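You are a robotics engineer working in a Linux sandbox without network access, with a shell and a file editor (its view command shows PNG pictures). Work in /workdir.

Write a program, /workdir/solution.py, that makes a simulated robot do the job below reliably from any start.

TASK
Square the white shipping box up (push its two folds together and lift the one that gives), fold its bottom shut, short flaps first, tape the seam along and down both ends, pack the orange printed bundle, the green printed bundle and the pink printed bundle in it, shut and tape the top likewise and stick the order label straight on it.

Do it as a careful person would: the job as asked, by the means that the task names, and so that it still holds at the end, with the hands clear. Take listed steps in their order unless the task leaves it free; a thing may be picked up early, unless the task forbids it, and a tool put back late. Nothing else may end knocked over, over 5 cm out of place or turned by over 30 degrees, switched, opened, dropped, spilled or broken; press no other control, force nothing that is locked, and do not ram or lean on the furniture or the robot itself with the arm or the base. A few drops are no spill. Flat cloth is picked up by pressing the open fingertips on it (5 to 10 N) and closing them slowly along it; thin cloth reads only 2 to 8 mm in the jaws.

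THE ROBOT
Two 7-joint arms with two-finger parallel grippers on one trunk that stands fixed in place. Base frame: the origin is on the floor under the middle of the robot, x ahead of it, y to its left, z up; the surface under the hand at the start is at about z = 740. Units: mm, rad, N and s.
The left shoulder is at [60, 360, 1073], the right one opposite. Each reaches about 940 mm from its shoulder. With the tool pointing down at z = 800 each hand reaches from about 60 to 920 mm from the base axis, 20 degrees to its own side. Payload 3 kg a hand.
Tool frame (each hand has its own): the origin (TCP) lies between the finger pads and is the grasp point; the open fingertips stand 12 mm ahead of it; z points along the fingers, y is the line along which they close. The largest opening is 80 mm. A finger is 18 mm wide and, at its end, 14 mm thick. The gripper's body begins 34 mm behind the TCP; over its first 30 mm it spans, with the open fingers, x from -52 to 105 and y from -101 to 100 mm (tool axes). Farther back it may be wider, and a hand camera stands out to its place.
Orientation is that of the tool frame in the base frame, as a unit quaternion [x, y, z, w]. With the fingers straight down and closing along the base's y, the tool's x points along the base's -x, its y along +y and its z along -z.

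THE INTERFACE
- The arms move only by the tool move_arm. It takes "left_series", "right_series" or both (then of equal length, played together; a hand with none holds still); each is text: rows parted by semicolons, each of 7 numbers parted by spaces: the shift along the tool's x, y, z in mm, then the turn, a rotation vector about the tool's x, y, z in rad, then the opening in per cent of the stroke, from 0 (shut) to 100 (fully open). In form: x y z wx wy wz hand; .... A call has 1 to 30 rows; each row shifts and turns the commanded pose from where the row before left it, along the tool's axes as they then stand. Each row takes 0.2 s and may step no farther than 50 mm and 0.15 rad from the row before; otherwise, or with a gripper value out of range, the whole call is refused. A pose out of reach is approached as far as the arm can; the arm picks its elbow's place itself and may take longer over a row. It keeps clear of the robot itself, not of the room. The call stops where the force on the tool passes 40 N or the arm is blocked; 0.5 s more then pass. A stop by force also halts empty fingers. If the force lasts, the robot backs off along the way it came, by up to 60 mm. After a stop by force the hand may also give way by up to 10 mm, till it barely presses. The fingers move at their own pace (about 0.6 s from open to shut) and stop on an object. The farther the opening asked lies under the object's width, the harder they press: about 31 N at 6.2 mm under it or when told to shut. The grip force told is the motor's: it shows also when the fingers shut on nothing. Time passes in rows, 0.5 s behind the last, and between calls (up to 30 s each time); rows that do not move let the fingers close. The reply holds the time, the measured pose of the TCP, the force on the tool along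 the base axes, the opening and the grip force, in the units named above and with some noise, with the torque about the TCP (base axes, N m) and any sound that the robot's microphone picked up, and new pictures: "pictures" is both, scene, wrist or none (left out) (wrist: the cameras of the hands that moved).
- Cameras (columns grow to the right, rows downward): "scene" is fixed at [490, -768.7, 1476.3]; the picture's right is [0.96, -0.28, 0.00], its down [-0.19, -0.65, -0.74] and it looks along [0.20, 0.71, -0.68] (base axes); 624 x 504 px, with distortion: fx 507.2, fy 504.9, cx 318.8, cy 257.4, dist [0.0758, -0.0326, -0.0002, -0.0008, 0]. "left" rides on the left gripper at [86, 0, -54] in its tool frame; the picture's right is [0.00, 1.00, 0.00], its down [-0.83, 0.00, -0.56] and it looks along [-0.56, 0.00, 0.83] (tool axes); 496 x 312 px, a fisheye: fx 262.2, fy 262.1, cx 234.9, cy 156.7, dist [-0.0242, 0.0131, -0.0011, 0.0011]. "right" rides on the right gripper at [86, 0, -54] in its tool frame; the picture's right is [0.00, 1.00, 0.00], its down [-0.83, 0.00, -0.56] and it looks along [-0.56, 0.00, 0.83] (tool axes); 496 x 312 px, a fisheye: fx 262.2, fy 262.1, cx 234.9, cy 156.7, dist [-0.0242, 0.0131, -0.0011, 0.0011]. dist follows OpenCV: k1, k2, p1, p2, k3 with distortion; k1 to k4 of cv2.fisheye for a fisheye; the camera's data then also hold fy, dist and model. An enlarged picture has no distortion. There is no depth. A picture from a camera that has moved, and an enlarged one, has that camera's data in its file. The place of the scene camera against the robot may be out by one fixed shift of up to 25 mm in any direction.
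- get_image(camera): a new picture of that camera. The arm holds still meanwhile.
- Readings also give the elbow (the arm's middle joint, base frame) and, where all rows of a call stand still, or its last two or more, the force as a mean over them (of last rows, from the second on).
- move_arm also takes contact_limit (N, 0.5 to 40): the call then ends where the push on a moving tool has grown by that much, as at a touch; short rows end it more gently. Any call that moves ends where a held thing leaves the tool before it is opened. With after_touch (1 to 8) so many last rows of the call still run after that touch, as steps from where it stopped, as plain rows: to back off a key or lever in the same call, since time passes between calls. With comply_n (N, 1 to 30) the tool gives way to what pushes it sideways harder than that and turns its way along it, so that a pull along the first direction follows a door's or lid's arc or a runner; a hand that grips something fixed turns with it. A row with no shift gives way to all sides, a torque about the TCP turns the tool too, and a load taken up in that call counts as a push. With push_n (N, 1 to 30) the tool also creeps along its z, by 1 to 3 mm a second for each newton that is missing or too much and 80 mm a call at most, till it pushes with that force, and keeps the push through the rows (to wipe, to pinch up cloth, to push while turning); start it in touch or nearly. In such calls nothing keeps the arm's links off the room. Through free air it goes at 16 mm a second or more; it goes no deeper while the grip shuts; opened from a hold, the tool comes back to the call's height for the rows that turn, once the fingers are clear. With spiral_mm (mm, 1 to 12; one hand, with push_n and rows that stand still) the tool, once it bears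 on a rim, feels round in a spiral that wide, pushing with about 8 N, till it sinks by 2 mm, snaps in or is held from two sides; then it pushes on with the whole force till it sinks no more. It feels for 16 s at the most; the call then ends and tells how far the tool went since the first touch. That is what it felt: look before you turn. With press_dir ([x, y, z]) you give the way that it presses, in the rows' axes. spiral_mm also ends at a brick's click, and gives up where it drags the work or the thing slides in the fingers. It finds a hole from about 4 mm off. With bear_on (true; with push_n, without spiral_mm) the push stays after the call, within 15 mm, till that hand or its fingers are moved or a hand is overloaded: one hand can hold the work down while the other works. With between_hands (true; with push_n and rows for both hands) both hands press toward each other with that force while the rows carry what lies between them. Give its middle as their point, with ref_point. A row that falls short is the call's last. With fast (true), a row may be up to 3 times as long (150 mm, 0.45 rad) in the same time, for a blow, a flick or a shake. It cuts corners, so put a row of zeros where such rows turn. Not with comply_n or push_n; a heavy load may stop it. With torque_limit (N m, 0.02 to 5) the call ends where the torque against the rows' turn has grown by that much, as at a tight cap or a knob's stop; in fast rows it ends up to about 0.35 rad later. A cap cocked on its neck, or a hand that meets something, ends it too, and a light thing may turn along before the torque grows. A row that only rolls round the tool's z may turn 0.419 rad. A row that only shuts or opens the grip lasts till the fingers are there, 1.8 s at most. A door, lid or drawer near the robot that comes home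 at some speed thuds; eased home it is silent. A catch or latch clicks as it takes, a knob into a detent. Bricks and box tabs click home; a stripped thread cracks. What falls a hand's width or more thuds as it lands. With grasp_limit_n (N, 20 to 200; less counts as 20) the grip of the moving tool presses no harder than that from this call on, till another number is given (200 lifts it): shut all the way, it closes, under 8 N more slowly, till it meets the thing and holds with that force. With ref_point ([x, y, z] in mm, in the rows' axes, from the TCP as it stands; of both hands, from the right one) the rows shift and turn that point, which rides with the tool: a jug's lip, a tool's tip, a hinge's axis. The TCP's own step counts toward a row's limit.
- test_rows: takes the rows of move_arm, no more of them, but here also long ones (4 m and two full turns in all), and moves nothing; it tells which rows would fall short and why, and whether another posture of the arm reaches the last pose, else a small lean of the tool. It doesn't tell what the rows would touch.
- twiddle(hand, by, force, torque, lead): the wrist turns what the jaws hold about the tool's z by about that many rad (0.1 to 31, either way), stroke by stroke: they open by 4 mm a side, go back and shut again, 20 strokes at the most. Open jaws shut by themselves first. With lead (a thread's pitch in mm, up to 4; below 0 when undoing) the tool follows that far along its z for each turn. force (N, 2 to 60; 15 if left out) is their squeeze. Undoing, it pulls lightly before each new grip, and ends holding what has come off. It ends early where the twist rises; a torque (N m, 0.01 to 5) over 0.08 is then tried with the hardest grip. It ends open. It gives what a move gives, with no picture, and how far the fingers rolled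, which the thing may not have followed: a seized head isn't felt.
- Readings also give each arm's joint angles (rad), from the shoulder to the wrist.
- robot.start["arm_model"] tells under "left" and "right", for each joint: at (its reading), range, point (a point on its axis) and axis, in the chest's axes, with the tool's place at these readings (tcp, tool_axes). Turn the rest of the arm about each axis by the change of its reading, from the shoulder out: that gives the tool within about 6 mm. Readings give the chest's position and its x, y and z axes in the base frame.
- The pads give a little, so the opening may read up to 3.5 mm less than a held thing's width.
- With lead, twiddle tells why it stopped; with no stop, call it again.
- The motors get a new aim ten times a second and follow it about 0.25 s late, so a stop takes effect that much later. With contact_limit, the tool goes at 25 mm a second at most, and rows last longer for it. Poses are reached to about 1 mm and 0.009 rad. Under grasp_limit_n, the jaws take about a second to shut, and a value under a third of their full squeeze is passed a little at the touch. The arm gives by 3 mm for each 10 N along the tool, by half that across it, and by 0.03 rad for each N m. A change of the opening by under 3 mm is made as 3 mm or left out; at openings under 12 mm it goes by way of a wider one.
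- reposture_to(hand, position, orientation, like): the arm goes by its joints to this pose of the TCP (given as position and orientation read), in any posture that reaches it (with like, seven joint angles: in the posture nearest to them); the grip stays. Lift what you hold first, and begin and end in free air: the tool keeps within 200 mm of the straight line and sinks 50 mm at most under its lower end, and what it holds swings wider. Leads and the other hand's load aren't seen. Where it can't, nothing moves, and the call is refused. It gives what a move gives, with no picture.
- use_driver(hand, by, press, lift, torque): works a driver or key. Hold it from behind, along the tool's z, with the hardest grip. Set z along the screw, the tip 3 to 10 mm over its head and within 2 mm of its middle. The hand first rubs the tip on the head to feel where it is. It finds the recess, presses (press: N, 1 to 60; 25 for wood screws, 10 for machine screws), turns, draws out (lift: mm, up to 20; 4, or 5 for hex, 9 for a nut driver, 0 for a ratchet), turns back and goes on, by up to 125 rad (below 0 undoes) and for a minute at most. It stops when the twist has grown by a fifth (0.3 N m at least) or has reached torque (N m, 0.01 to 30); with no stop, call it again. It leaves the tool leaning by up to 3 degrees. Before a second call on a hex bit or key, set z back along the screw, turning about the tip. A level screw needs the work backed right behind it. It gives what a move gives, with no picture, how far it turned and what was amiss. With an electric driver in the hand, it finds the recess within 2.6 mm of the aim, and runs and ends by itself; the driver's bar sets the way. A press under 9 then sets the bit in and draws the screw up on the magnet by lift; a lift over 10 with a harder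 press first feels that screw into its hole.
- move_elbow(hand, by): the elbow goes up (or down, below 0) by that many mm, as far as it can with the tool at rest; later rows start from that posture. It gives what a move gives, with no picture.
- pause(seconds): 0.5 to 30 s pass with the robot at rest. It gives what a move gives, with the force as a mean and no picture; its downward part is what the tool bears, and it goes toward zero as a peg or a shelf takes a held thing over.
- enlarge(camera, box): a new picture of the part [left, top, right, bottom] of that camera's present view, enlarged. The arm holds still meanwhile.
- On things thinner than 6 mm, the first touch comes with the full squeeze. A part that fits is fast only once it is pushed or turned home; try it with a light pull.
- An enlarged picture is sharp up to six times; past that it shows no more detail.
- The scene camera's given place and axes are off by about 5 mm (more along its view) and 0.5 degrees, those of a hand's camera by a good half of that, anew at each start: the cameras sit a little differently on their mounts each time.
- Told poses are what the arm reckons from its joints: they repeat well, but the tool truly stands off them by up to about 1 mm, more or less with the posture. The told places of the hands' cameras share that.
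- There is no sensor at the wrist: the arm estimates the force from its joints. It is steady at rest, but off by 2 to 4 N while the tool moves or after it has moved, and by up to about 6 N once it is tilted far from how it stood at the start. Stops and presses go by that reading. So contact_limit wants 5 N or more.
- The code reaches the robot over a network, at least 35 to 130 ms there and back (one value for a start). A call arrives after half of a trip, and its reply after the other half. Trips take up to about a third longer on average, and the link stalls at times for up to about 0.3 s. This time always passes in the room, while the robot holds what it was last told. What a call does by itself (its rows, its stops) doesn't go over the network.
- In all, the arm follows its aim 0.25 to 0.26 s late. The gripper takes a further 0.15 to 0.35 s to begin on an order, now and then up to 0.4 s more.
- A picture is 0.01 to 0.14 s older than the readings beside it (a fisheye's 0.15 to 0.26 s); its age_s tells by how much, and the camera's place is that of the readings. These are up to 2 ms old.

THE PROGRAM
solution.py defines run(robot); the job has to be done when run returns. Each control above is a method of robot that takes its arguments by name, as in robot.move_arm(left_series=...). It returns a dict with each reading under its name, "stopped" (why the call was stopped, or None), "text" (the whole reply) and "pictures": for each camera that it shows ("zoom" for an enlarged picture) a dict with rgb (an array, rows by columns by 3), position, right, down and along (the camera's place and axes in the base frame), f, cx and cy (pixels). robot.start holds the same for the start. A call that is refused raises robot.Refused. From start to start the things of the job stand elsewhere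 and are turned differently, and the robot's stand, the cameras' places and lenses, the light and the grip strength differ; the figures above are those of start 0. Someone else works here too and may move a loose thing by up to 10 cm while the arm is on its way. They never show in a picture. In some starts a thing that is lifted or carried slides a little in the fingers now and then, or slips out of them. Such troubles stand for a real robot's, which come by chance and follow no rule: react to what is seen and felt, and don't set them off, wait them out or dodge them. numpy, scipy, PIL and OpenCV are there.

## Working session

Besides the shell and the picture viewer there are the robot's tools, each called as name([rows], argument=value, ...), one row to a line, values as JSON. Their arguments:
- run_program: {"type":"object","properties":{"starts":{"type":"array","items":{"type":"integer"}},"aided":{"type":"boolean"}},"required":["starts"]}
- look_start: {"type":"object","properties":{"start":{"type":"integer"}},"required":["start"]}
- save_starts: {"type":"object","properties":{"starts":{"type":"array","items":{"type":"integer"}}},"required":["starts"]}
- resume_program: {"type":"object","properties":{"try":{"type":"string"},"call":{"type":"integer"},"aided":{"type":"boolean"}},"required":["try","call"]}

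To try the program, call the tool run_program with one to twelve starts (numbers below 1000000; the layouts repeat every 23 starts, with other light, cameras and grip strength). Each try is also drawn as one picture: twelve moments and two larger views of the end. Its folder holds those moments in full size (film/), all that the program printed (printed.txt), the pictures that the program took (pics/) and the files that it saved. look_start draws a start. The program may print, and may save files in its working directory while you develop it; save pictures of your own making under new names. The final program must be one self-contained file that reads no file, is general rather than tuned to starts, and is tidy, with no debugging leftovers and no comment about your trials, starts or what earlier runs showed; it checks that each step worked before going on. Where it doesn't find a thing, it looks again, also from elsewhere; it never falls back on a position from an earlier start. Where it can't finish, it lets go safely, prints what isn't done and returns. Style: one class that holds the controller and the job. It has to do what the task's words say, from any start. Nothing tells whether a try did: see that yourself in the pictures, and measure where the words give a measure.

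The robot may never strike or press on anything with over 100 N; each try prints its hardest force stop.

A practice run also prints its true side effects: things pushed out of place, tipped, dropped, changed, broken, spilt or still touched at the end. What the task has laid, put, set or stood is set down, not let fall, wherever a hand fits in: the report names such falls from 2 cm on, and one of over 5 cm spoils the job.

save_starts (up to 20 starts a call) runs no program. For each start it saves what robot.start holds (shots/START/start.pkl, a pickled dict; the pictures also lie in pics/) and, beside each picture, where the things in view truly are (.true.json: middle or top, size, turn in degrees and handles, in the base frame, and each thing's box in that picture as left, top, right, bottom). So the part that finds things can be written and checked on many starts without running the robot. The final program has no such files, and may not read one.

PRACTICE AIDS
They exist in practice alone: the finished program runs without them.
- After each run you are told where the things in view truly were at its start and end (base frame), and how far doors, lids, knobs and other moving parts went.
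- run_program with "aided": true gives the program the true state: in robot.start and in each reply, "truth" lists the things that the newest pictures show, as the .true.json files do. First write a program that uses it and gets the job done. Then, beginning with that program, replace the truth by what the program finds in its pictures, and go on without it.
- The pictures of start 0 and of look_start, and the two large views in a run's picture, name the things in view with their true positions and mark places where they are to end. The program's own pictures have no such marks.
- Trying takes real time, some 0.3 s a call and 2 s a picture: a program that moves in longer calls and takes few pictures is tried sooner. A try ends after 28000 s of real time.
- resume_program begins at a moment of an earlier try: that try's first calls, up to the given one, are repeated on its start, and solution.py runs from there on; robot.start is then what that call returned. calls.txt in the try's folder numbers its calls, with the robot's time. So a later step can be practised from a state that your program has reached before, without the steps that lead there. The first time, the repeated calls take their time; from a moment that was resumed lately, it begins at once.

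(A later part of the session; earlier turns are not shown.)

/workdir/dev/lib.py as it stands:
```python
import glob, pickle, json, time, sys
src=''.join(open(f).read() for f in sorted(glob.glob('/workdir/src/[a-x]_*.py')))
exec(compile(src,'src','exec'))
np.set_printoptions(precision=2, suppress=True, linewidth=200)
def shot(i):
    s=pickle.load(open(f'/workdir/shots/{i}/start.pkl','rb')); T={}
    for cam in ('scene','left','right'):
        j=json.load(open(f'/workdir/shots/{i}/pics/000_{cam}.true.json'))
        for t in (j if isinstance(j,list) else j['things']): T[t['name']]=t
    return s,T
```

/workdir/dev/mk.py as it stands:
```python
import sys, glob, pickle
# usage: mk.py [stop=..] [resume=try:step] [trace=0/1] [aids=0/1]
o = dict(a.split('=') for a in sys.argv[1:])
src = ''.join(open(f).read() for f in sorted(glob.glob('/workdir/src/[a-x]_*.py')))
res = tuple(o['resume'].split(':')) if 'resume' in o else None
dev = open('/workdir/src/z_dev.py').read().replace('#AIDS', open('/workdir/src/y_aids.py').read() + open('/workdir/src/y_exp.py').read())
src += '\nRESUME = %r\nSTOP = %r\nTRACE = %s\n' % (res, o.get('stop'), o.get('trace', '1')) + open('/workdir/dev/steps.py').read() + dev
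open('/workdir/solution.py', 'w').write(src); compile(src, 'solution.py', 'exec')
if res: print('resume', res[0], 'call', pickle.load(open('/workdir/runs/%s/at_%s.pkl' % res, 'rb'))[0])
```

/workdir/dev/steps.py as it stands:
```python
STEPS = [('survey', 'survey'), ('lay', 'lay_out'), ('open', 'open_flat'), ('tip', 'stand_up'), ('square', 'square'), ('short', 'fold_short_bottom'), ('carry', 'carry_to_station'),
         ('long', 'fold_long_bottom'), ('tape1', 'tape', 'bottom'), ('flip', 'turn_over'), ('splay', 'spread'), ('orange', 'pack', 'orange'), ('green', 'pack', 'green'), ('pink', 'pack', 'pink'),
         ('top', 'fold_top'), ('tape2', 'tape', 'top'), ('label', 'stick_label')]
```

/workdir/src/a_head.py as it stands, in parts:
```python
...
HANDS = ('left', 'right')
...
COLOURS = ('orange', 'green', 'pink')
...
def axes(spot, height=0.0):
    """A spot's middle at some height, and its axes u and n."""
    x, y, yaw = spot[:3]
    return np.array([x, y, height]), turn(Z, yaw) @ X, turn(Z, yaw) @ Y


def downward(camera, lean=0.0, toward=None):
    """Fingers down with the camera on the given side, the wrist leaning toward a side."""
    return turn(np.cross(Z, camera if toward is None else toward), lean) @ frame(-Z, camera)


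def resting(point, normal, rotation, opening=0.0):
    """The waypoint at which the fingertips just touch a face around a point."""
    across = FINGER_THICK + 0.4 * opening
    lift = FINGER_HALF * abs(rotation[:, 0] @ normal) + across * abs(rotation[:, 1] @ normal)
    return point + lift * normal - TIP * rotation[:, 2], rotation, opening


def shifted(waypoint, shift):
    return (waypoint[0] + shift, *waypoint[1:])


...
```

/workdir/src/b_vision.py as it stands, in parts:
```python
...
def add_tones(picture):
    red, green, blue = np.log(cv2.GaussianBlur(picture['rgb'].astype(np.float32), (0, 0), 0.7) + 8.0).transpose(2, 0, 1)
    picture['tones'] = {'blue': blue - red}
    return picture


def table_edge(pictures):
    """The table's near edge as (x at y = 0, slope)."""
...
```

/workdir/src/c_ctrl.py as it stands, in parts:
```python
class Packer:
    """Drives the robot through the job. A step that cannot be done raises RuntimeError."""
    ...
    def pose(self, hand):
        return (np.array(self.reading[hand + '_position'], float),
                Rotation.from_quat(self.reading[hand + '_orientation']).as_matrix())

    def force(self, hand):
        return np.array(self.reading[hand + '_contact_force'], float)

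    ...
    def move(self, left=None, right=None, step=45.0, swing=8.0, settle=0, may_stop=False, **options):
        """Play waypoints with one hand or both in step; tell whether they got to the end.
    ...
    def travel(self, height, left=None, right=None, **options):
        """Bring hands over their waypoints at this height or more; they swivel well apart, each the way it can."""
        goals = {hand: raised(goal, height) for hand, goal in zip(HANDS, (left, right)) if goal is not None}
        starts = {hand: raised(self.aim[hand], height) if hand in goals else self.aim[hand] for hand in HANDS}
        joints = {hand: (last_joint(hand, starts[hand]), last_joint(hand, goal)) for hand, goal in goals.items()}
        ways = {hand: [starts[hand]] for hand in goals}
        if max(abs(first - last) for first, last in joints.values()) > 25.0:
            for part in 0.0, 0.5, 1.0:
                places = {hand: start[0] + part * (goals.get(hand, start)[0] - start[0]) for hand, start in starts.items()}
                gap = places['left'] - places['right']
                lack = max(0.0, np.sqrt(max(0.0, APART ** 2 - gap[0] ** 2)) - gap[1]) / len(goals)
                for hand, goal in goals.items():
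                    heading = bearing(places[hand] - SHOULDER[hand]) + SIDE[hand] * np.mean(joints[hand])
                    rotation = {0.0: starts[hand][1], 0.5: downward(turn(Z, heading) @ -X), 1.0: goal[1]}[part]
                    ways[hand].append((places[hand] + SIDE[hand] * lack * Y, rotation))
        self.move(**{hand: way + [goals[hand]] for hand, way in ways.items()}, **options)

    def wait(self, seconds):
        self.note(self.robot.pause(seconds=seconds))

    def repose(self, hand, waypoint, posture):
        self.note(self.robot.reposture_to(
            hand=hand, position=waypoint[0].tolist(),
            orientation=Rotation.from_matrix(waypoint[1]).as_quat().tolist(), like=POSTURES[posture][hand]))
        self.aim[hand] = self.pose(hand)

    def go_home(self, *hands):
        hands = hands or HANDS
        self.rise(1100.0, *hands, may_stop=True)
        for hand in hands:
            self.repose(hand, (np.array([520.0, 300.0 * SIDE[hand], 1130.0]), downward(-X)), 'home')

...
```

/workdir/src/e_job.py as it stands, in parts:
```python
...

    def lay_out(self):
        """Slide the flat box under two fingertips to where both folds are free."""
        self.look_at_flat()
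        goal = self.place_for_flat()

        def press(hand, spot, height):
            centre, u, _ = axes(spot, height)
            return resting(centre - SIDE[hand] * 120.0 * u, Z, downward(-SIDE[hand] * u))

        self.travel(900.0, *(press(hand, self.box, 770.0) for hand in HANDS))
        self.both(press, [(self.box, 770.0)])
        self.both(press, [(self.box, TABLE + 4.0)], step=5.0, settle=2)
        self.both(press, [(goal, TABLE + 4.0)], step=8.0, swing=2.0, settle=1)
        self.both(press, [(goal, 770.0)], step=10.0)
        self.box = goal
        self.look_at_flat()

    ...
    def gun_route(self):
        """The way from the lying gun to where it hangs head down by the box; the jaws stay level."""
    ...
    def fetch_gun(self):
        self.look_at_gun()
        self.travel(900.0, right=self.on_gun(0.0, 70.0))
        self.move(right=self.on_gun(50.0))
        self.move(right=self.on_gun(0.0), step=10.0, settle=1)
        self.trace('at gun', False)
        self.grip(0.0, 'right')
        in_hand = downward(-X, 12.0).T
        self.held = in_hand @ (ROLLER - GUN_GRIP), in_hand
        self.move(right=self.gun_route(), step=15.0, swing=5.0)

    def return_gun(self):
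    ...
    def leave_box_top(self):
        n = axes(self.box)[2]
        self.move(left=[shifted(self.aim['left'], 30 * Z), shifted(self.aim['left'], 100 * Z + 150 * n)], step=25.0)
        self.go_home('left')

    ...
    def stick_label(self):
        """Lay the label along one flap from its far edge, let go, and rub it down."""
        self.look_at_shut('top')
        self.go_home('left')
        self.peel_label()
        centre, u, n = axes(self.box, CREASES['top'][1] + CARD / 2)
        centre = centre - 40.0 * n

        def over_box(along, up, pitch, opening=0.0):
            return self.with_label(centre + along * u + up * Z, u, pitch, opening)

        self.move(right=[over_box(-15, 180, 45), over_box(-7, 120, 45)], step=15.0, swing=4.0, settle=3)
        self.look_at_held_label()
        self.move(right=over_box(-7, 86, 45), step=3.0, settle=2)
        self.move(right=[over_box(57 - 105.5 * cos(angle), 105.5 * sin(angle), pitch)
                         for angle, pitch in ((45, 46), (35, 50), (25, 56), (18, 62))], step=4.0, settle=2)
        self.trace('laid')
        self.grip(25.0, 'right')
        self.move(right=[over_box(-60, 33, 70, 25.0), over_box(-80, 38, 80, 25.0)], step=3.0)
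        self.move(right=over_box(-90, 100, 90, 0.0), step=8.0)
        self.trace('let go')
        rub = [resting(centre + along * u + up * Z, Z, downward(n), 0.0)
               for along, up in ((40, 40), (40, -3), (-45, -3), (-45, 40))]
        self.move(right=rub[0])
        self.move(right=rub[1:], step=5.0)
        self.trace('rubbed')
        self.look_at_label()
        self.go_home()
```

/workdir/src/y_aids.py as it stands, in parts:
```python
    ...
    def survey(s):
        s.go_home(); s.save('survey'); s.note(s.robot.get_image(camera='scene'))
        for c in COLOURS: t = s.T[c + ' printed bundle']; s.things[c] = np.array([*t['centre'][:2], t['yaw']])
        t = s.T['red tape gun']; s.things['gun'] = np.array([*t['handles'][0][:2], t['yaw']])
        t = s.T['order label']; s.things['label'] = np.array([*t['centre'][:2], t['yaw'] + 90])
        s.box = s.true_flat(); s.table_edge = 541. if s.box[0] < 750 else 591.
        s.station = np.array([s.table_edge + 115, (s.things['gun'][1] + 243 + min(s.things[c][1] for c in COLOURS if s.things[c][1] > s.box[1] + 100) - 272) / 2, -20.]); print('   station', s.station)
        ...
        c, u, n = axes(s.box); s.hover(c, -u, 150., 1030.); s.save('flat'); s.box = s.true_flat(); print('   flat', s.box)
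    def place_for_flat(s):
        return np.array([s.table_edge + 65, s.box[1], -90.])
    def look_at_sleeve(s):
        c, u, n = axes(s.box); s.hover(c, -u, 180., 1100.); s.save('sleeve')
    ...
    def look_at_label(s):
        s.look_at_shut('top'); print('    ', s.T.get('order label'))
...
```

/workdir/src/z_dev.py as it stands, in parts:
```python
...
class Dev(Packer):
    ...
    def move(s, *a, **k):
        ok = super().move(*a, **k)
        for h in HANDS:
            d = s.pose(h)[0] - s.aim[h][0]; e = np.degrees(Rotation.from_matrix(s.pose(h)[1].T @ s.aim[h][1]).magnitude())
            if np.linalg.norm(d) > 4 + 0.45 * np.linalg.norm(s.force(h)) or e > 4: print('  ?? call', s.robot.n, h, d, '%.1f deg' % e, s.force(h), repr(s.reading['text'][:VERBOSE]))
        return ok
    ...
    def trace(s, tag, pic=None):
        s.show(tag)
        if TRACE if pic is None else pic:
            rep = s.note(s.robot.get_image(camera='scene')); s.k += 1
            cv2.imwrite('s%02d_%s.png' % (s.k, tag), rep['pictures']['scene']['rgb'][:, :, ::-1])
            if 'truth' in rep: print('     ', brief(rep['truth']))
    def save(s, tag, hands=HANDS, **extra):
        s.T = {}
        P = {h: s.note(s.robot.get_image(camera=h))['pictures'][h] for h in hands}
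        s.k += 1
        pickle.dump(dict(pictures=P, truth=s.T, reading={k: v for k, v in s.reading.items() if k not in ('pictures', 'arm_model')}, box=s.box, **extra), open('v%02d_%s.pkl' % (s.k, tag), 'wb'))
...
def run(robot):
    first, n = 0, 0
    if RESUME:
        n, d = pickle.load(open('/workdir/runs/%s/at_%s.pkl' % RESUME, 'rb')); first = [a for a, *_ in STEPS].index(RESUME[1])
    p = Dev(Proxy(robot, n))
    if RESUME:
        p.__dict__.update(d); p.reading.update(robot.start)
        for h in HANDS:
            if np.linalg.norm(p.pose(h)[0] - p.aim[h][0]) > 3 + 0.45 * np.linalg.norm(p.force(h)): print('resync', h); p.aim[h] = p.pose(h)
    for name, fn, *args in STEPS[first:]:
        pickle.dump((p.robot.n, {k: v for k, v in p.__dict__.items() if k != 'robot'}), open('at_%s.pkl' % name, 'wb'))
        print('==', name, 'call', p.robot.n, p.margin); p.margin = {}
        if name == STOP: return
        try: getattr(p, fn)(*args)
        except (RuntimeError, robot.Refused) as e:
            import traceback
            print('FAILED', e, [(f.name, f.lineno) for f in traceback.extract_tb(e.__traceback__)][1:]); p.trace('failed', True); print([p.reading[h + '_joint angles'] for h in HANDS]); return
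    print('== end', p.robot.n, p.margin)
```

```bash
cd /workdir; cat dev/lay.py; python3 - <<'E'
import re
s=open('src/c_ctrl.py').read()
s=s.replace("""        self.move(**{hand: way + [goals[hand]] for hand, way in ways.items()}, **options)
""","""        self.move(**{hand: way + [goals[hand]] for hand, way in ways.items()}, **options)
        self.true_up(*goals)

    def true_up(self, *hands):
        \"\"\"In free air, take out what the reckoned aim has drifted from the pose that the arm tells.\"\"\"
        for hand in hands:
            (place, rotation), (aimed_place, aimed) = self.pose(hand), self.aim[hand]
            error = Rotation.from_matrix(aimed.T @ rotation).as_rotvec()
            if np.linalg.norm(place - aimed_place) > 1.5 or np.linalg.norm(error) > 0.012:
                self.aim[hand] = place, aimed @ Rotation.from_rotvec(0.6 * error).as_matrix()
""")
open('src/c_ctrl.py','w').write(s)
s=open('src/e_job.py').read()
s=s.replace("""        self.move(right=self.gun_route(), step=15.0, swing=5.0)
""","""        self.move(right=self.gun_route(), step=15.0, swing=5.0, settle=1)
        self.true_up('right')
""")
s=s.replace("""        n = axes(self.box)[2]
        self.move(left=[shifted(self.aim['left'], 30 * Z), shifted(self.aim['left'], 100 * Z + 150 * n)], step=25.0)""",
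"""        self.move(left=[shifted(self.aim['left'], 30 * Z), shifted(self.aim['left'], 100 * Z + 150 * Y - 30 * X)], step=25.0)""")
s=s.replace("""        rub = [resting(centre + along * u + up * Z, Z, downward(n), 0.0)
               for along, up in ((40, 40), (40, -3), (-45, -3), (-45, 40))]
        self.move(right=rub[0])
        self.move(right=rub[1:], step=5.0)
        self.trace('rubbed')
        self.look_at_label()
        self.go_home()""","""        pats = [resting(centre + along * u + up * Z, Z, downward(n), 0.0)
                for along in range(42, -43, -28) for up in (12, -3, -3, 12)]
        self.move(right=[shifted(pats[0], 40.0 * Z), pats[0]], step=20.0)
        self.move(right=pats[1:], step=8.0)
        self.trace('rubbed')
        self.go_home()
        self.look_at_label()
        self.go_home()""")
s=s.replace("centre = centre - 40.0 * n","centre = centre - 38.0 * n")
s=s.replace("""    def lay_out(self):""","""    def outlines(self):
        \"\"\"Points on the rims of the things that lie about the table.\"\"\"
        shapes = {'gun': [(along, 0.0, 13.0) for along in range(-55, 70, 15)] + [(133, 28, 58), (235, -33, 25)],
                  'label': [(along, aside, 15.0) for along in (-30, 30, 85) for aside in (-38, 0, 38)]}
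        discs = []
        for name, spot in self.things.items():
            centre, u, n = axes(spot)
            shape = shapes.get(name, [(along, 0.0, 24.0) for along in np.linspace(-105, 105, 11)])
            discs += [(centre + along * u + aside * n, radius) for along, aside, radius in shape]
        return discs

    def clearance(self, spot, half_long, half_wide):
        \"\"\"How far a rectangle on the table stays from the things around it.\"\"\"
        centre, u, n = axes(spot)
        places, radii = map(np.array, zip(*self.outlines()))
        beyond = np.abs((places - centre) @ np.column_stack([u, n])) - [half_long, half_wide]
        return np.min(np.linalg.norm(np.maximum(beyond, 0.0), axis=1) + np.minimum(beyond.max(1), 0.0) - radii)

    def place_for_flat(self):
        def merit(spot):
            way = [self.box + (spot - self.box) * part for part in np.linspace(0.1, 1.0, 10)]
            room = min(self.clearance(spot, 215.0, 70.0), 70.0)
            return room + 3 * min(10.0, *(self.clearance(on, 215.0, 126.0) for on in way)) - abs(spot[1] - 20.0) / 10
        return max((np.array([self.table_edge + 65.0, y, -90.0]) for y in np.arange(-120.0, 160.0, 5.0)), key=merit)

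    def lay_out(self):""")
open('src/e_job.py','w').write(s)
s=open('src/y_aids.py').read()
s=s.replace("""    def place_for_flat(s):
        return np.array([s.table_edge + 65, s.box[1], -90.])
""","")
s=s.replace("s.table_edge = 541. if s.box[0] < 750 else 591.","s.table_edge = table_edge([add_tones(p) for p in s.P.values()])[0] + 12")
s=s.replace("        s.k += 1\n","        s.k += 1\n")
open('src/y_aids.py','w').write(s)
s=open('src/z_dev.py').read()
s=s.replace("        P = {h: s.note","        s.P = P = {h: s.note").replace("if k != 'robot'}","if k not in ('robot', 'P')}")
s=s.replace("0.45 * np.linalg.norm(s.force(h)) or e > 4","0.8 * np.linalg.norm(s.force(h)) or e > 4")
open('src/z_dev.py','w').write(s)
E
cat > dev/t3.py <<'E'
from lib import *
class R: pass
for i in range(20):
    s,T=shot(i); r=R(); r.start=s; p=Packer(r)
    try:
        for c in COLOURS: t = T[c + ' printed bundle']; p.things[c] = np.array([*t['centre'][:2], t['yaw']])
        t = T['red tape gun']; p.things['gun'] = np.array([*t['handles'][0][:2], t['yaw']])
        t = T['order label']; p.things['label'] = np.array([*t['centre'][:2], t['yaw'] + 90])
        t=T['white shipping box inside']; c, u, n = axes([*t['top'][:2], t['yaw']]); p.box=np.array([*(c + 80 * u + 40 * n)[:2], t['yaw']])
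    except KeyError as e: print(i,'missing',e); continue
    p.table_edge=table_edge([add_tones(s['pictures'][h]) for h in HANDS])[0]+12
    g=p.place_for_flat()
    print(i,p.box,g,'start %.0f way %.0f room %.0f'%(p.clearance(p.box,215,126),min(p.clearance(p.box+(g-p.box)*a,215,126) for a in np.linspace(0.1,1,10)),p.clearance(g,215,70)), p.things['gun'])
E
cd dev; python3 t3.py
```

```text
import sys; sys.path.insert(0,'dev')
from base import *
ims=[]
for s in range(20):
    st=pickle.load(open(f'shots/{s}/start.pkl','rb'))
    T={}
    for cam in ('scene','left','right'):
        for t in json.load(open(f'shots/{s}/pics/000_{cam}.true.json'))['things']: T[t['name']]=t
    c=st['pictures']['scene']; k=3.
    im=ortho(c,[1250,750,740],[0,-k,0],[-k,0,0],500,270)[:,:,::-1].copy()
    def px(p): return (int((750-p[1])/k),int((1250-p[0])/k))
    def rect(cx,cy,l,w,yaw,col):
        e=np.array([np.cos(np.radians(yaw)),np.sin(np.radians(yaw))]); f=np.array([-e[1],e[0]])
        P=[np.array([cx,cy])+a*l/2*e+b*w/2*f for a,b in((1,1),(1,-1),(-1,-1),(-1,1))]
        cv2.polylines(im,[np.array([px(p) for p in P])],True,col,1)
    o=[]
    for n,t in T.items():
        if 'size' in t and 'centre' in t:
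            if n=='white shipping box':
                e=np.array([np.cos(np.radians(t['yaw'])),np.sin(np.radians(t['yaw']))]); cc=np.array(t['centre'][:2])+80*e
                rect(*cc,430,251,t['yaw'],(0,255,255))
            else: rect(*t['centre'][:2],*t['size'][:2],t['yaw'],(0,0,255))
            o.append('%s(%d,%d,%d)'%(n.split()[0][:3]+n.split()[-1][0],*t['centre'][:2],t['yaw']))
    for x in (550,600): cv2.line(im,px([x,750]),px([x,-750]),(0,255,0),1)
    rect(665,-60,277,167,-20,(255,0,255))
    cv2.putText(im,str(s),(5,20),0,0.7,(0,255,0),2); ims.append(im)
    print(s,' '.join(sorted(o)))
cv2.imwrite('/tmp/m.png',np.vstack([np.hstack(ims[i:i+4]) for i in range(0,20,4)]))
0 [703. -10. -90.] [605. -40. -90.] start 31 way 13 room 63 [ 649. -347.    2.]
1 missing 'red tape gun'
2 [720.76 -16.98 -93.  ] [607. -20. -90.] start -1 way -2 room 40 [ 660. -332.    5.]
3 [674.39 -31.29 -89.  ] [605. -65. -90.] start 26 way 24 room 67 [ 648. -372.   -1.]
4 missing 'red tape gun'
5 [702.5  -53.88 -74.  ] [655. -50. -90.] start 16 way 15 room 60 [ 680. -378.    2.]
6 [753. -10. -90.] [653. -40. -90.] start 31 way 14 room 64 [ 699. -347.    2.]
7 missing 'red tape gun'
8 [703. -10. -90.] [603. -10. -90.] start -8 way -8 room 25 [ 638. -303.    0.]
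9 [703. -10. -90.] [605. -40. -90.] start 31 way 13 room 63 [ 649. -347.    2.]
10 [715.99  64.73 -99.  ] [609.  25. -90.] start 6 way 5 room 68 [ 687. -270.    5.]
11 [740.13  10.2  -87.  ] [611. -15. -90.] start 20 way 10 room 42 [ 646. -304.   -6.]
12 [715.97 -77.95 -77.  ] [655. -65. -90.] start -4 way -3 room 35 [ 680. -369.    4.]
13 [703. -60. -90.] [607. -90. -90.] start 31 way 13 room 62 [ 649. -397.    2.]
14 [753. -60. -90.] [653. -85. -90.] start 8 way 10 room 68 [ 699. -397.    2.]
15 [703. -60. -90.] [605. -90. -90.] start 31 way 13 room 63 [ 649. -397.    2.]
16 missing 'red tape gun'
17 missing 'red tape gun'
18 missing 'red tape gun'
19 [691.45 -85.53 -83.  ] [657. -75. -90.] start 2 way 2 room 39 [ 707. -351.   -9.]
```

```bash
cd /workdir; python3 dev/mk.py trace=0
```

```text
(no output)
```

run_program(starts=[1,2,3,5], aided=true)

```text
start 1: the program crashed; ended at 5 s after 6 calls; force stops 0; side effects: none; picture: runs/061_start1/film.png
truly, at the start (base frame, mm): white shipping box middle [654.0, -73.0, 742.0], turned -96.0 degrees; orange printed bundle middle [696.0, 145.0, 754.0], turned 5.0 degrees; white shipping box inside top [615.0, -69.0, 823.0], turned -96.0 degrees; green printed bundle middle [728.0, 234.0, 754.0], turned -3.0 degrees; pink printed bundle middle [723.0, 315.0, 754.0], turned 6.0 degrees; order label middle [711.0, -589.0, 815.0], turned -100.0 degrees; white shipping box back bottom flap middle [552.0, -223.0, 751.0], turned to 0.0 degrees (shut 90.0, open 0.0); white shipping box back wall middle [638.0, -232.0, 751.0], turned to 178.0 degrees (shut 90.0, open 0.0); white shipping box right bottom flap middle [550.0, -278.0, 745.0], turned to -0.0 degrees (shut 90.0, open 0.0);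 white shipping box right wall middle [632.0, -287.0, 745.0], turned to 2.0 degrees (shut 90.0, open 0.0); white shipping box back top flap middle [724.0, -241.0, 751.0], turned to 0.0 degrees (shut 90.0, open 0.0); white shipping box front bottom flap middle [569.0, -64.0, 742.0], turned to 0.0 degrees (shut 90.0, open 0.0); white shipping box right top flap middle [714.0, -295.0, 745.0], turned to -0.0 degrees (shut 90.0, open 0.0); white shipping box left bottom flap middle [578.0, -10.0, 748.0], turned to 0.0 degrees (shut 90.0, open 0.0); white shipping box left wall middle [660.0, -18.0, 748.0], turned to 2.0 degrees (shut 90.0, open 0.0); white shipping box front top flap middle [740.0, -82.0, 742.0], turned to 0.0 degrees (shut 90.0, open 0.0)
truly, at the end (base frame, mm): white shipping box middle [654.0, -73.0, 742.0], turned -96.0 degrees; orange printed bundle middle [696.0, 145.0, 754.0], turned 5.0 degrees; white shipping box inside top [615.0, -69.0, 823.0], turned -96.0 degrees; green printed bundle middle [728.0, 234.0, 754.0], turned -3.0 degrees; pink printed bundle middle [723.0, 315.0, 754.0], turned 6.0 degrees; order label middle [711.0, -589.0, 815.0], turned -100.0 degrees; white shipping box right bottom flap middle [550.0, -278.0, 745.0], turned to -0.0 degrees (shut 90.0, open 0.0); white shipping box back bottom flap middle [552.0, -223.0, 751.0], turned to 0.0 degrees (shut 90.0, open 0.0); white shipping box right wall middle [632.0, -287.0, 745.0], turned to 2.0 degrees (shut 90.0, open 0.0); white shipping box back wall middle [638.0, -232.0, 751.0], turned to 178.0 degrees (shut 90.0, open 0.0); white shipping box right top flap middle [714.0, -295.0, 745.0], turned to -0.0 degrees (shut 90.0, open 0.0); white shipping box back top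 flap middle [724.0, -241.0, 751.0], turned to 0.0 degrees (shut 90.0, open 0.0)
truly, parts that move: white shipping box back bottom flap turns from 90 (shut) to 0 (open) degrees: 0 at the start, 0 to 0 on the way, 0 at the end; white shipping box back wall turns from 90 (shut) to 0 (open) degrees: 178 at the start, 178 to 178 on the way, 178 at the end; white shipping box right bottom flap turns from 90 (shut) to 0 (open) degrees: -0 at the start, -0 to -0 on the way, -0 at the end; white shipping box right wall turns from 90 (shut) to 0 (open) degrees: 2 at the start, 2 to 2 on the way, 2 at the end; white shipping box back top flap turns from 90 (shut) to 0 (open) degrees: 0 at the start, 0 to 0 on the way, 0 at the end; white shipping box front bottom flap turns from 90 (shut) to 0 (open) degrees: 0 at the start, 0 to 0 on the way, 0 at the end; white shipping box right top flap turns from 90 (shut) to 0 (open) degrees: -0 at the start, -0 to -0 on the way, -0 at the end; white shipping box left bottom flap turns from 90 (shut) to 0 (open) degrees: 0 at the start, 0 to 0 on the way, 0 at the end
== survey call 0 {}
Traceback (most recent call last):
  File "solution.py", line 976, in run
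    try: getattr(p, fn)(*args)
         ~~~~~~~~~~~~~~^^^^^^^
  File "solution.py", line 911, in survey
    t = s.T['red tape gun']; s.things['gun'] = np.array([*t['handles'][0][:2], t['yaw']])
        ~~~^^^^^^^^^^^^^^^^
KeyError: 'red tape gun'

start 2: the program ran to its end; ended at 621 s after 224 calls; force stops 0; side effects: none; picture: runs/061_start2/film.png
truly, at the start (base frame, mm): white shipping box middle [724.0, 63.0, 742.0], turned -93.0 degrees; orange printed bundle middle [747.0, 253.0, 754.0], turned -5.0 degrees; white shipping box inside top [685.0, 65.0, 823.0], turned -93.0 degrees; green printed bundle middle [790.0, 336.0, 754.0], turned 5.0 degrees; pink printed bundle middle [821.0, 405.0, 754.0], turned -180.0 degrees; order label middle [797.0, -504.0, 815.0], turned -75.0 degrees; white shipping box right bottom flap middle [632.0, -148.0, 745.0], turned to -0.0 degrees (shut 90.0, open 0.0); white shipping box back bottom flap middle [631.0, -93.0, 751.0], turned to 0.0 degrees (shut 90.0, open 0.0); white shipping box back wall middle [717.0, -97.0, 751.0], turned to 178.0 degrees (shut 90.0, open 0.0); white shipping box back top flap middle [803.0, -101.0, 751.0], turned to 0.0 degrees (shut 90.0, open 0.0); red tape gun middle [751.0, -307.0, 769.0], turned 5.0 degrees; white shipping box front bottom flap middle [638.0, 67.0, 742.0], turned to 0.0 degrees (shut 90.0, open 0.0); white shipping box front top flap middle [810.0, 59.0, 742.0], turned to 0.0 degrees (shut 90.0, open 0.0); white shipping box left bottom flap middle [644.0, 122.0, 748.0], turned to 0.0 degrees (shut 90.0, open 0.0); white shipping box left wall middle [727.0, 118.0, 748.0], turned to 2.0 degrees (shut 90.0, open 0.0); white shipping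 box left top flap middle [809.0, 114.0, 748.0], turned to 0.0 degrees (shut 90.0, open 0.0)
truly, at the end (base frame, mm): white shipping box middle [629.0, -128.0, 787.0], turned 160.0 degrees; orange printed bundle middle [675.0, -3.0, 761.0], turned -20.0 degrees; white shipping box inside top [657.0, -51.0, 748.0], turned 160.0 degrees; green printed bundle middle [658.0, -42.0, 761.0], turned -20.0 degrees; pink printed bundle middle [643.0, -87.0, 761.0], turned 159.0 degrees; order label middle [797.0, -504.0, 815.0], turned -75.0 degrees; white shipping box front top flap middle [615.0, -165.0, 840.0], turned to -79.8 degrees (shut 90.0, open 0.0); white shipping box right top flap middle [529.0, -4.0, 870.0], turned to 0.0 degrees (shut 90.0, open 0.0); white shipping box left top flap middle [786.0, -97.0, 870.0], turned to 0.0 degrees (shut 90.0, open 0.0); white shipping box back top flap middle [699.0, 63.0, 842.0], turned to -76.7 degrees (shut 90.0, open 0.0); white shipping box right wall middle [529.0, -4.0, 787.0], turned to 90.1 degrees (shut 90.0, open 0.0); white shipping box back wall middle [686.0, 26.0, 787.0], turned to 89.9 degrees (shut 90.0, open 0.0); white shipping box right bottom flap middle [567.0, -18.0, 746.0], turned to 90.0 degrees (shut 90.0, open 0.0); white shipping box front bottom flap middle [643.0, -89.0, 742.0], turned to 90.3 degrees (shut 90.0, open 0.0); white shipping box back bottom flap middle [672.0, -12.0, 742.0], turned to 90.2 degrees (shut 90.0, open 0.0); white shipping box left wall middle [786.0, -97.0, 787.0], turned to 90.1 degrees (shut 90.0, open 0.0)
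truly, parts that move: white shipping box right bottom flap turns from 90 (shut) to 0 (open) degrees: -0 at the start, -0 to 153 on the way, 90 at the end; white shipping box back bottom flap turns from 90 (shut) to 0 (open) degrees: 0 at the start, -0.4 to 90.5 on the way, 90.2 at the end; white shipping box back wall turns from 90 (shut) to 0 (open) degrees: 178 at the start, 46.9 to 178 on the way, 89.9 at the end; white shipping box back top flap turns from 90 (shut) to 0 (open) degrees: 0 at the start, -143.8 to 0.8 on the way, -76.7 at the end; white shipping box front bottom flap turns from 90 (shut) to 0 (open) degrees: 0 at the start, 0 to 90.5 on the way, 90.3 at the end; white shipping box front top flap turns from 90 (shut) to 0 (open) degrees: 0 at the start, -149.1 to 2.5 on the way, -79.8 at the end; white shipping box left bottom flap turns from 90 (shut) to 0 (open) degrees: 0 at the start, 0 to 153.6 on the way, 90 at the end; white shipping box left wall turns from 90 (shut) to 0 (open) degrees: 2 at the start, 2 to 133.1 on the way, 90.1 at the end
5 -1.1 16.6] [44.8  0.  16.3] 12
low #181 t=532 L[626 -6 798] f[-0.5 -0.2 -2.2] w42 R[ 612 -188 975] f[ 0. -1. 0.] w0
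out #183 t=536 L[628 -5 989] f[ 0.9 -0.1 -2.6] w48 R[ 613 -188 975] f[-1.3 -1.6 -1.3] w0
     [('orang', 1, 40, 761.0, -17.0, 0), ('green', -1, 413, 754.0, 5.0, 0), ('pink ', 6, 488, 754.0, -180.0, 0)] BOX[629, -127, 787] y160 t90 Bw=90 bbf=90 btf=-77 fbf=90 ftf=-80 lbf=90 ltf=0 lw=90 rbf=90 rtf=0 rw=90
== green call 185 {'left': (0.69, 'j7', 176), 'right': (0.97, 'j4', 177)}
    green [790. 336.   5.]
gripped #192 t=555 L[743 332 763] f[ 2. -0.3 -0.7] w42 R[ 613 -188 975] f[ 0.5 0.6 -1.5] w0
   in hand [45.8 -0.8 17.7] [44.8 -0.  16.3] 11
low #200 t=574 L[617 -28 805] f[ 0.5 -1.3 -2.3] w42 R[ 613 -188 975] f[ 1.1 -0.7 0.2] w0
out #202 t=578 L[619 -28 989] f[ 0.1 -0.3 -1.1] w48 R[ 613 -188 975] f[ 3.4 -0.2 1.4] w0
     [('orang', 2, 51, 761.0, -20.0, 0), ('green', -2, 8, 761.0, -20.0, 0), ('pink ', -2, 484, 754.0, -180.0, 0)] BOX[629, -126, 787] y160 t90 Bw=90 bbf=90 btf=-77 fbf=90 ftf=-80 lbf=90 ltf=0 lw=90 rbf=90 rtf=0 rw=90
== pink call 204 {'left': (0.78, 'j7', 194), 'right': (0.97, 'j4', 186)}
    pink [ 821.  405. -180.]
gripped #211 t=598 L[773 406 764] f[ 0.3 -0.5 0.7] w42 R[ 613 -188 975] f[-0.4 0.2 -0.3] w0
   in hand [46.5 -1.1 16.9] [44.8  0.  16.3] 13
low #218 t=615 L[602 -68 795] f[-0.3 0.6 -1.8] w42 R[ 613 -188 975] f[-1.6 0.7 0.7] w0
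out #220 t=620 L[604 -67 988] f[-0.3 4.5 -5.6] w48 R[ 614 -189 977] f[ 1. -6.5 3.6] w0
     [('orang', 1, 50, 761.0, -20.0, 0), ('green', -1, 7, 761.0, -20.0, 0), ('pink ', 0, -40, 761.0, 159.0, 0)] BOX[629, -128, 787] y160 t90 Bw=90 bbf=90 btf=-77 fbf=90 ftf=-80 lbf=90 ltf=0 lw=90 rbf=90 rtf=0 rw=90
== top call 222 {'left': (0.67, 'j7', 213), 'right': (0.96, 'j4', 214)}
  !! call 223 None ['left hand out of reach, approached as far as the arm can: row 1 (row 1: the arm would meet the other arm; short by 14.0 mm and 0.0 rad)', 'right hand out of reach, approached as far as the arm can: row 1 (row 1: the arm would meet the other arm; short by 20.0 mm and 0.0 rad)']
FAILED a pose is out of reach [('fold_top', 511), ('look_at_upright', 934), ('hover', 279), ('travel', 251), ('move', 879), ('move', 214)]
failed #223 t=621 L[ 605 -67 1008] f[-1. 5.9 -5.4] w48 R[ 613 -189 995] f[ 1.2 -4. 3.9] w0
      BOX[629, -128, 787] y160 t90 Bw=90 bbf=90 btf=-77 fbf=90 ftf=-80 ltf=0 lw=90 rbf=90 rtf=0 rw=90
[[-0.012, 0.648, 0.829, 1.546, -0.368, 1.122, -2.642], [0.202, 0.175, 0.096, 2.053, 0.014, 0.913, -0.951]]

start 3: the program ran to its end; ended at 95 s after 38 calls; force stops 1, the hardest at 44 N; side effects: order box back is still touched; order box left is still touched; picture: runs/061_start3/film.png
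truly, at the start (base frame, mm): white shipping box middle [673.0, 49.0, 742.0], turned -89.0 degrees; orange printed bundle middle [853.0, -87.0, 754.0], turned -90.0 degrees; white shipping box inside top [633.0, 48.0, 823.0], turned -89.0 degrees; green printed bundle middle [749.0, 271.0, 754.0], turned -165.0 degrees; pink printed bundle middle [842.0, 438.0, 754.0], turned -11.0 degrees; order label middle [691.0, -555.0, 815.0], turned -67.0 degrees; white shipping box back bottom flap middle [589.0, -112.0, 751.0], turned to 0.0 degrees (shut 90.0, open 0.0); white shipping box back wall middle [675.0, -111.0, 751.0], turned to 178.0 degrees (shut 90.0, open 0.0); red tape gun middle [742.0, -357.0, 769.0], turned -1.0 degrees; white shipping box back top flap middle [762.0, -110.0, 751.0], turned to 0.0 degrees (shut 90.0, open 0.0); white shipping box front bottom flap middle [586.0, 48.0, 742.0], turned to 0.0 degrees (shut 90.0, open 0.0); label feeder middle [715.0, -545.0, 777.0], turned -67.0 degrees; white shipping box front top flap middle [759.0, 50.0, 742.0], turned to 0.0 degrees (shut 90.0, open 0.0); white shipping box left bottom flap middle [589.0, 103.0, 748.0], turned to 0.0 degrees (shut 90.0, open 0.0); white shipping box left wall middle [672.0, 104.0, 748.0], turned to 2.0 degrees (shut 90.0, open 0.0); white shipping box left top flap middle [754.0, 105.0, 748.0], turned to 0.0 degrees (shut 90.0, open 0.0)
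truly, at the end (base frame, mm): white shipping box middle [605.0, -13.0, 742.0], turned -89.0 degrees; orange printed bundle middle [853.0, -87.0, 754.0], turned -90.0 degrees; green printed bundle middle [749.0, 271.0, 754.0], turned -165.0 degrees; pink printed bundle middle [842.0, 438.0, 754.0], turned -11.0 degrees; order label middle [691.0, -555.0, 815.0], turned -67.0 degrees; white shipping box left wall middle [603.0, 83.0, 813.0], turned to 59.3 degrees (shut 90.0, open 0.0); white shipping box right wall middle [609.0, -190.0, 812.0], turned to 59.3 degrees (shut 90.0, open 0.0); white shipping box left top flap middle [685.0, 85.0, 813.0], turned to 0.0 degrees (shut 90.0, open 0.0); white shipping box left bottom flap middle [520.0, 81.0, 813.0], turned to 0.0 degrees (shut 90.0, open 0.0); white shipping box right top flap middle [692.0, -188.0, 811.0], turned to -0.0 degrees (shut 90.0, open 0.0); white shipping box right bottom flap middle [527.0, -192.0, 811.0], turned to -0.0 degrees (shut 90.0, open 0.0); white shipping box back wall middle [607.0, -94.0, 883.0], turned to 120.7 degrees (shut 90.0, open 0.0); white shipping box back top flap middle [693.0, -92.0, 883.0], turned to 0.0 degrees (shut 90.0, open 0.0); white shipping box back bottom flap middle [521.0, -96.0, 883.0], turned to 0.0 degrees (shut 90.0, open 0.0); white shipping box front top flap middle [691.0, -11.0, 742.0], turned to 0.1 degrees (shut 90.0, open 0.0); white shipping box front bottom flap middle [519.0, -15.0, 742.0], turned to 0.1 degrees (shut 90.0, open 0.0)
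truly, parts that move: white shipping box back bottom flap turns from 90 (shut) to 0 (open) degrees: 0 at the start, 0 to 0 on the way, 0 at the end; white shipping box back wall turns from 90 (shut) to 0 (open) degrees: 178 at the start, 49.2 to 178 on the way, 120.7 at the end; white shipping box back top flap turns from 90 (shut) to 0 (open) degrees: 0 at the start, 0 to 0 on the way, 0 at the end; white shipping box front bottom flap turns from 90 (shut) to 0 (open) degrees: 0 at the start, 0 to 0.1 on the way, 0.1 at the end; white shipping box front top flap turns from 90 (shut) to 0 (open) degrees: 0 at the start, 0 to 0.1 on the way, 0.1 at the end; white shipping box left bottom flap turns from 90 (shut) to 0 (open) degrees: 0 at the start, 0 to 0 on the way, 0 at the end; white shipping box left wall turns from 90 (shut) to 0 (open) degrees: 2 at the start, 2 to 130.8 on the way, 59.3 at the end; white shipping box left top flap turns from 90 (shut) to 0 (open) degrees: 0 at the start, 0 to 0 on the way, 0 at the end
== survey call 0 {}
   station [655. -65. -20.]
== lay call 6 {'left': (0.8, 'j4', 2), 'right': (0.81, 'j4', 3)}
   flat [674.4 -31.3 -89. ]
   flat [606. -64. -90.]
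== open call 17 {'left': (0.91, 'j2', 12), 'right': (0.93, 'j4', 14)}
open130 #23 t=38 L[605 33 962] f[ 0.2 2. -2.6] w0 R[ 605 -193 907] f[ 0.9 -0.6 -1.9] w0
down #26 t=76 L[604 128 757] f[-0.8 3.9 0.5] w0 R[ 606 -254 887] f[-0.3 -3.7 6.3] w0
free #28 t=80 L[605 151 958] f[-1.5 0.2 -0.6] w0 R[ 606 -295 1038] f[ 0.4 0.6 -1.9] w0
== tip call 28 {'left': (0.94, 'j4', 28), 'right': (0.83, 'j4', 27)}
   sleeve [606.  -64.7 -90.   55.2]
near #36 t=92 L[608 119 853] f[ 0.9 1.3 -2. ] w60 R[ 609 -269 853] f[ 4.5 -0.9 -1.7] w60
  !! call 37 stopped in row 14 (left hand): the force on the tool passed its limit at 44 N (the readings are from after the stop); the commanded pose is now the measured one []
FAILED stopped in row 14 (left hand): the force on the tool passed its limit at 44 N (the readings are from after the stop); the commanded pose is now the measured one [('stand_up', 392), ('both', 227), ('move', 879), ('move', 214)]
failed #37 t=95 L[609 94 853] f[-2. 5.4 1.6] w59 R[ 614 -241 857] f[ 4.6 -5.8 -1. ] w61
      Bw=121 bbf=0 btf=0 fbf=0 ftf=0 lbf=0 ltf=0 lw=59 rbf=-0 rtf=-0 rw=59
[[0.08, 0.548, 0.168, 2.169, 1.995, 1.018, -0.726], [-0.098, 0.534, 0.009, 2.236, 1.822, 1.276, -0.721]]

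start 5: the program crashed; ended at 3 s after 6 calls; force stops 0; side effects: none; picture: runs/061_start5/film.png
truly, at the start (base frame, mm): white shipping box middle [680.0, 23.0, 742.0], turned -74.0 degrees; orange printed bundle middle [897.0, 216.0, 754.0], turned 180.0 degrees; white shipping box inside top [642.0, 12.0, 823.0], turned -74.0 degrees; green printed bundle middle [805.0, 300.0, 754.0], turned 4.0 degrees; pink printed bundle middle [834.0, 398.0, 754.0], turned 165.0 degrees; order label middle [875.0, -541.0, 815.0], turned -110.0 degrees; white shipping box back bottom flap middle [641.0, -154.0, 751.0], turned to 0.0 degrees (shut 90.0, open 0.0); white shipping box front bottom flap middle [597.0, 0.0, 742.0], turned to 0.0 degrees (shut 90.0, open 0.0); white shipping box back wall middle [724.0, -130.0, 751.0], turned to 178.0 degrees (shut 90.0, open 0.0); white shipping box left wall middle [664.0, 76.0, 748.0], turned to 2.0 degrees (shut 90.0, open 0.0); white shipping box left bottom flap middle [585.0, 54.0, 748.0], turned to 0.0 degrees (shut 90.0, open 0.0); white shipping box left top flap middle [744.0, 99.0, 748.0], turned to 0.0 degrees (shut 90.0, open 0.0); white shipping box front top flap middle [763.0, 47.0, 742.0], turned to 0.0 degrees (shut 90.0, open 0.0); white shipping box back top flap middle [807.0, -106.0, 751.0], turned to 0.0 degrees (shut 90.0, open 0.0); red tape gun middle [773.0, -357.0, 769.0], turned 2.0 degrees
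truly, at the end (base frame, mm): white shipping box middle [680.0, 23.0, 742.0], turned -74.0 degrees; orange printed bundle middle [897.0, 216.0, 754.0], turned 180.0 degrees; white shipping box inside top [642.0, 12.0, 823.0], turned -74.0 degrees; green printed bundle middle [805.0, 300.0, 754.0], turned 4.0 degrees; pink printed bundle middle [834.0, 398.0, 754.0], turned 165.0 degrees; order label middle [875.0, -541.0, 815.0], turned -110.0 degrees; white shipping box back bottom flap middle [641.0, -154.0, 751.0], turned to 0.0 degrees (shut 90.0, open 0.0)
truly, parts that move: white shipping box back bottom flap turns from 90 (shut) to 0 (open) degrees: 0 at the start, 0 to 0 on the way, 0 at the end; white shipping box front bottom flap turns from 90 (shut) to 0 (open) degrees: 0 at the start, 0 to 0 on the way, 0 at the end; white shipping box back wall turns from 90 (shut) to 0 (open) degrees: 178 at the start, 178 to 178 on the way, 178 at the end; white shipping box left wall turns from 90 (shut) to 0 (open) degrees: 2 at the start, 2 to 2 on the way, 2 at the end; white shipping box left bottom flap turns from 90 (shut) to 0 (open) degrees: 0 at the start, 0 to 0 on the way, 0 at the end; white shipping box left top flap turns from 90 (shut) to 0 (open) degrees: 0 at the start, 0 to 0 on the way, 0 at the end; white shipping box front top flap turns from 90 (shut) to 0 (open) degrees: 0 at the start, 0 to 0 on the way, 0 at the end; white shipping box back top flap turns from 90 (shut) to 0 (open) degrees: 0 at the start, 0 to 0 on the way, 0 at the end
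== survey call 0 {}
Traceback (most recent call last):
  File "solution.py", line 976, in run
    try: getattr(p, fn)(*args)
         ~~~~~~~~~~~~~~^^^^^^^
  File "solution.py", line 911, in survey
    t = s.T['red tape gun']; s.things['gun'] = np.array([*t['handles'][0][:2], t['yaw']])
        ~~~^^^^^^^^^^^^^^^^
KeyError: 'red tape gun'
```

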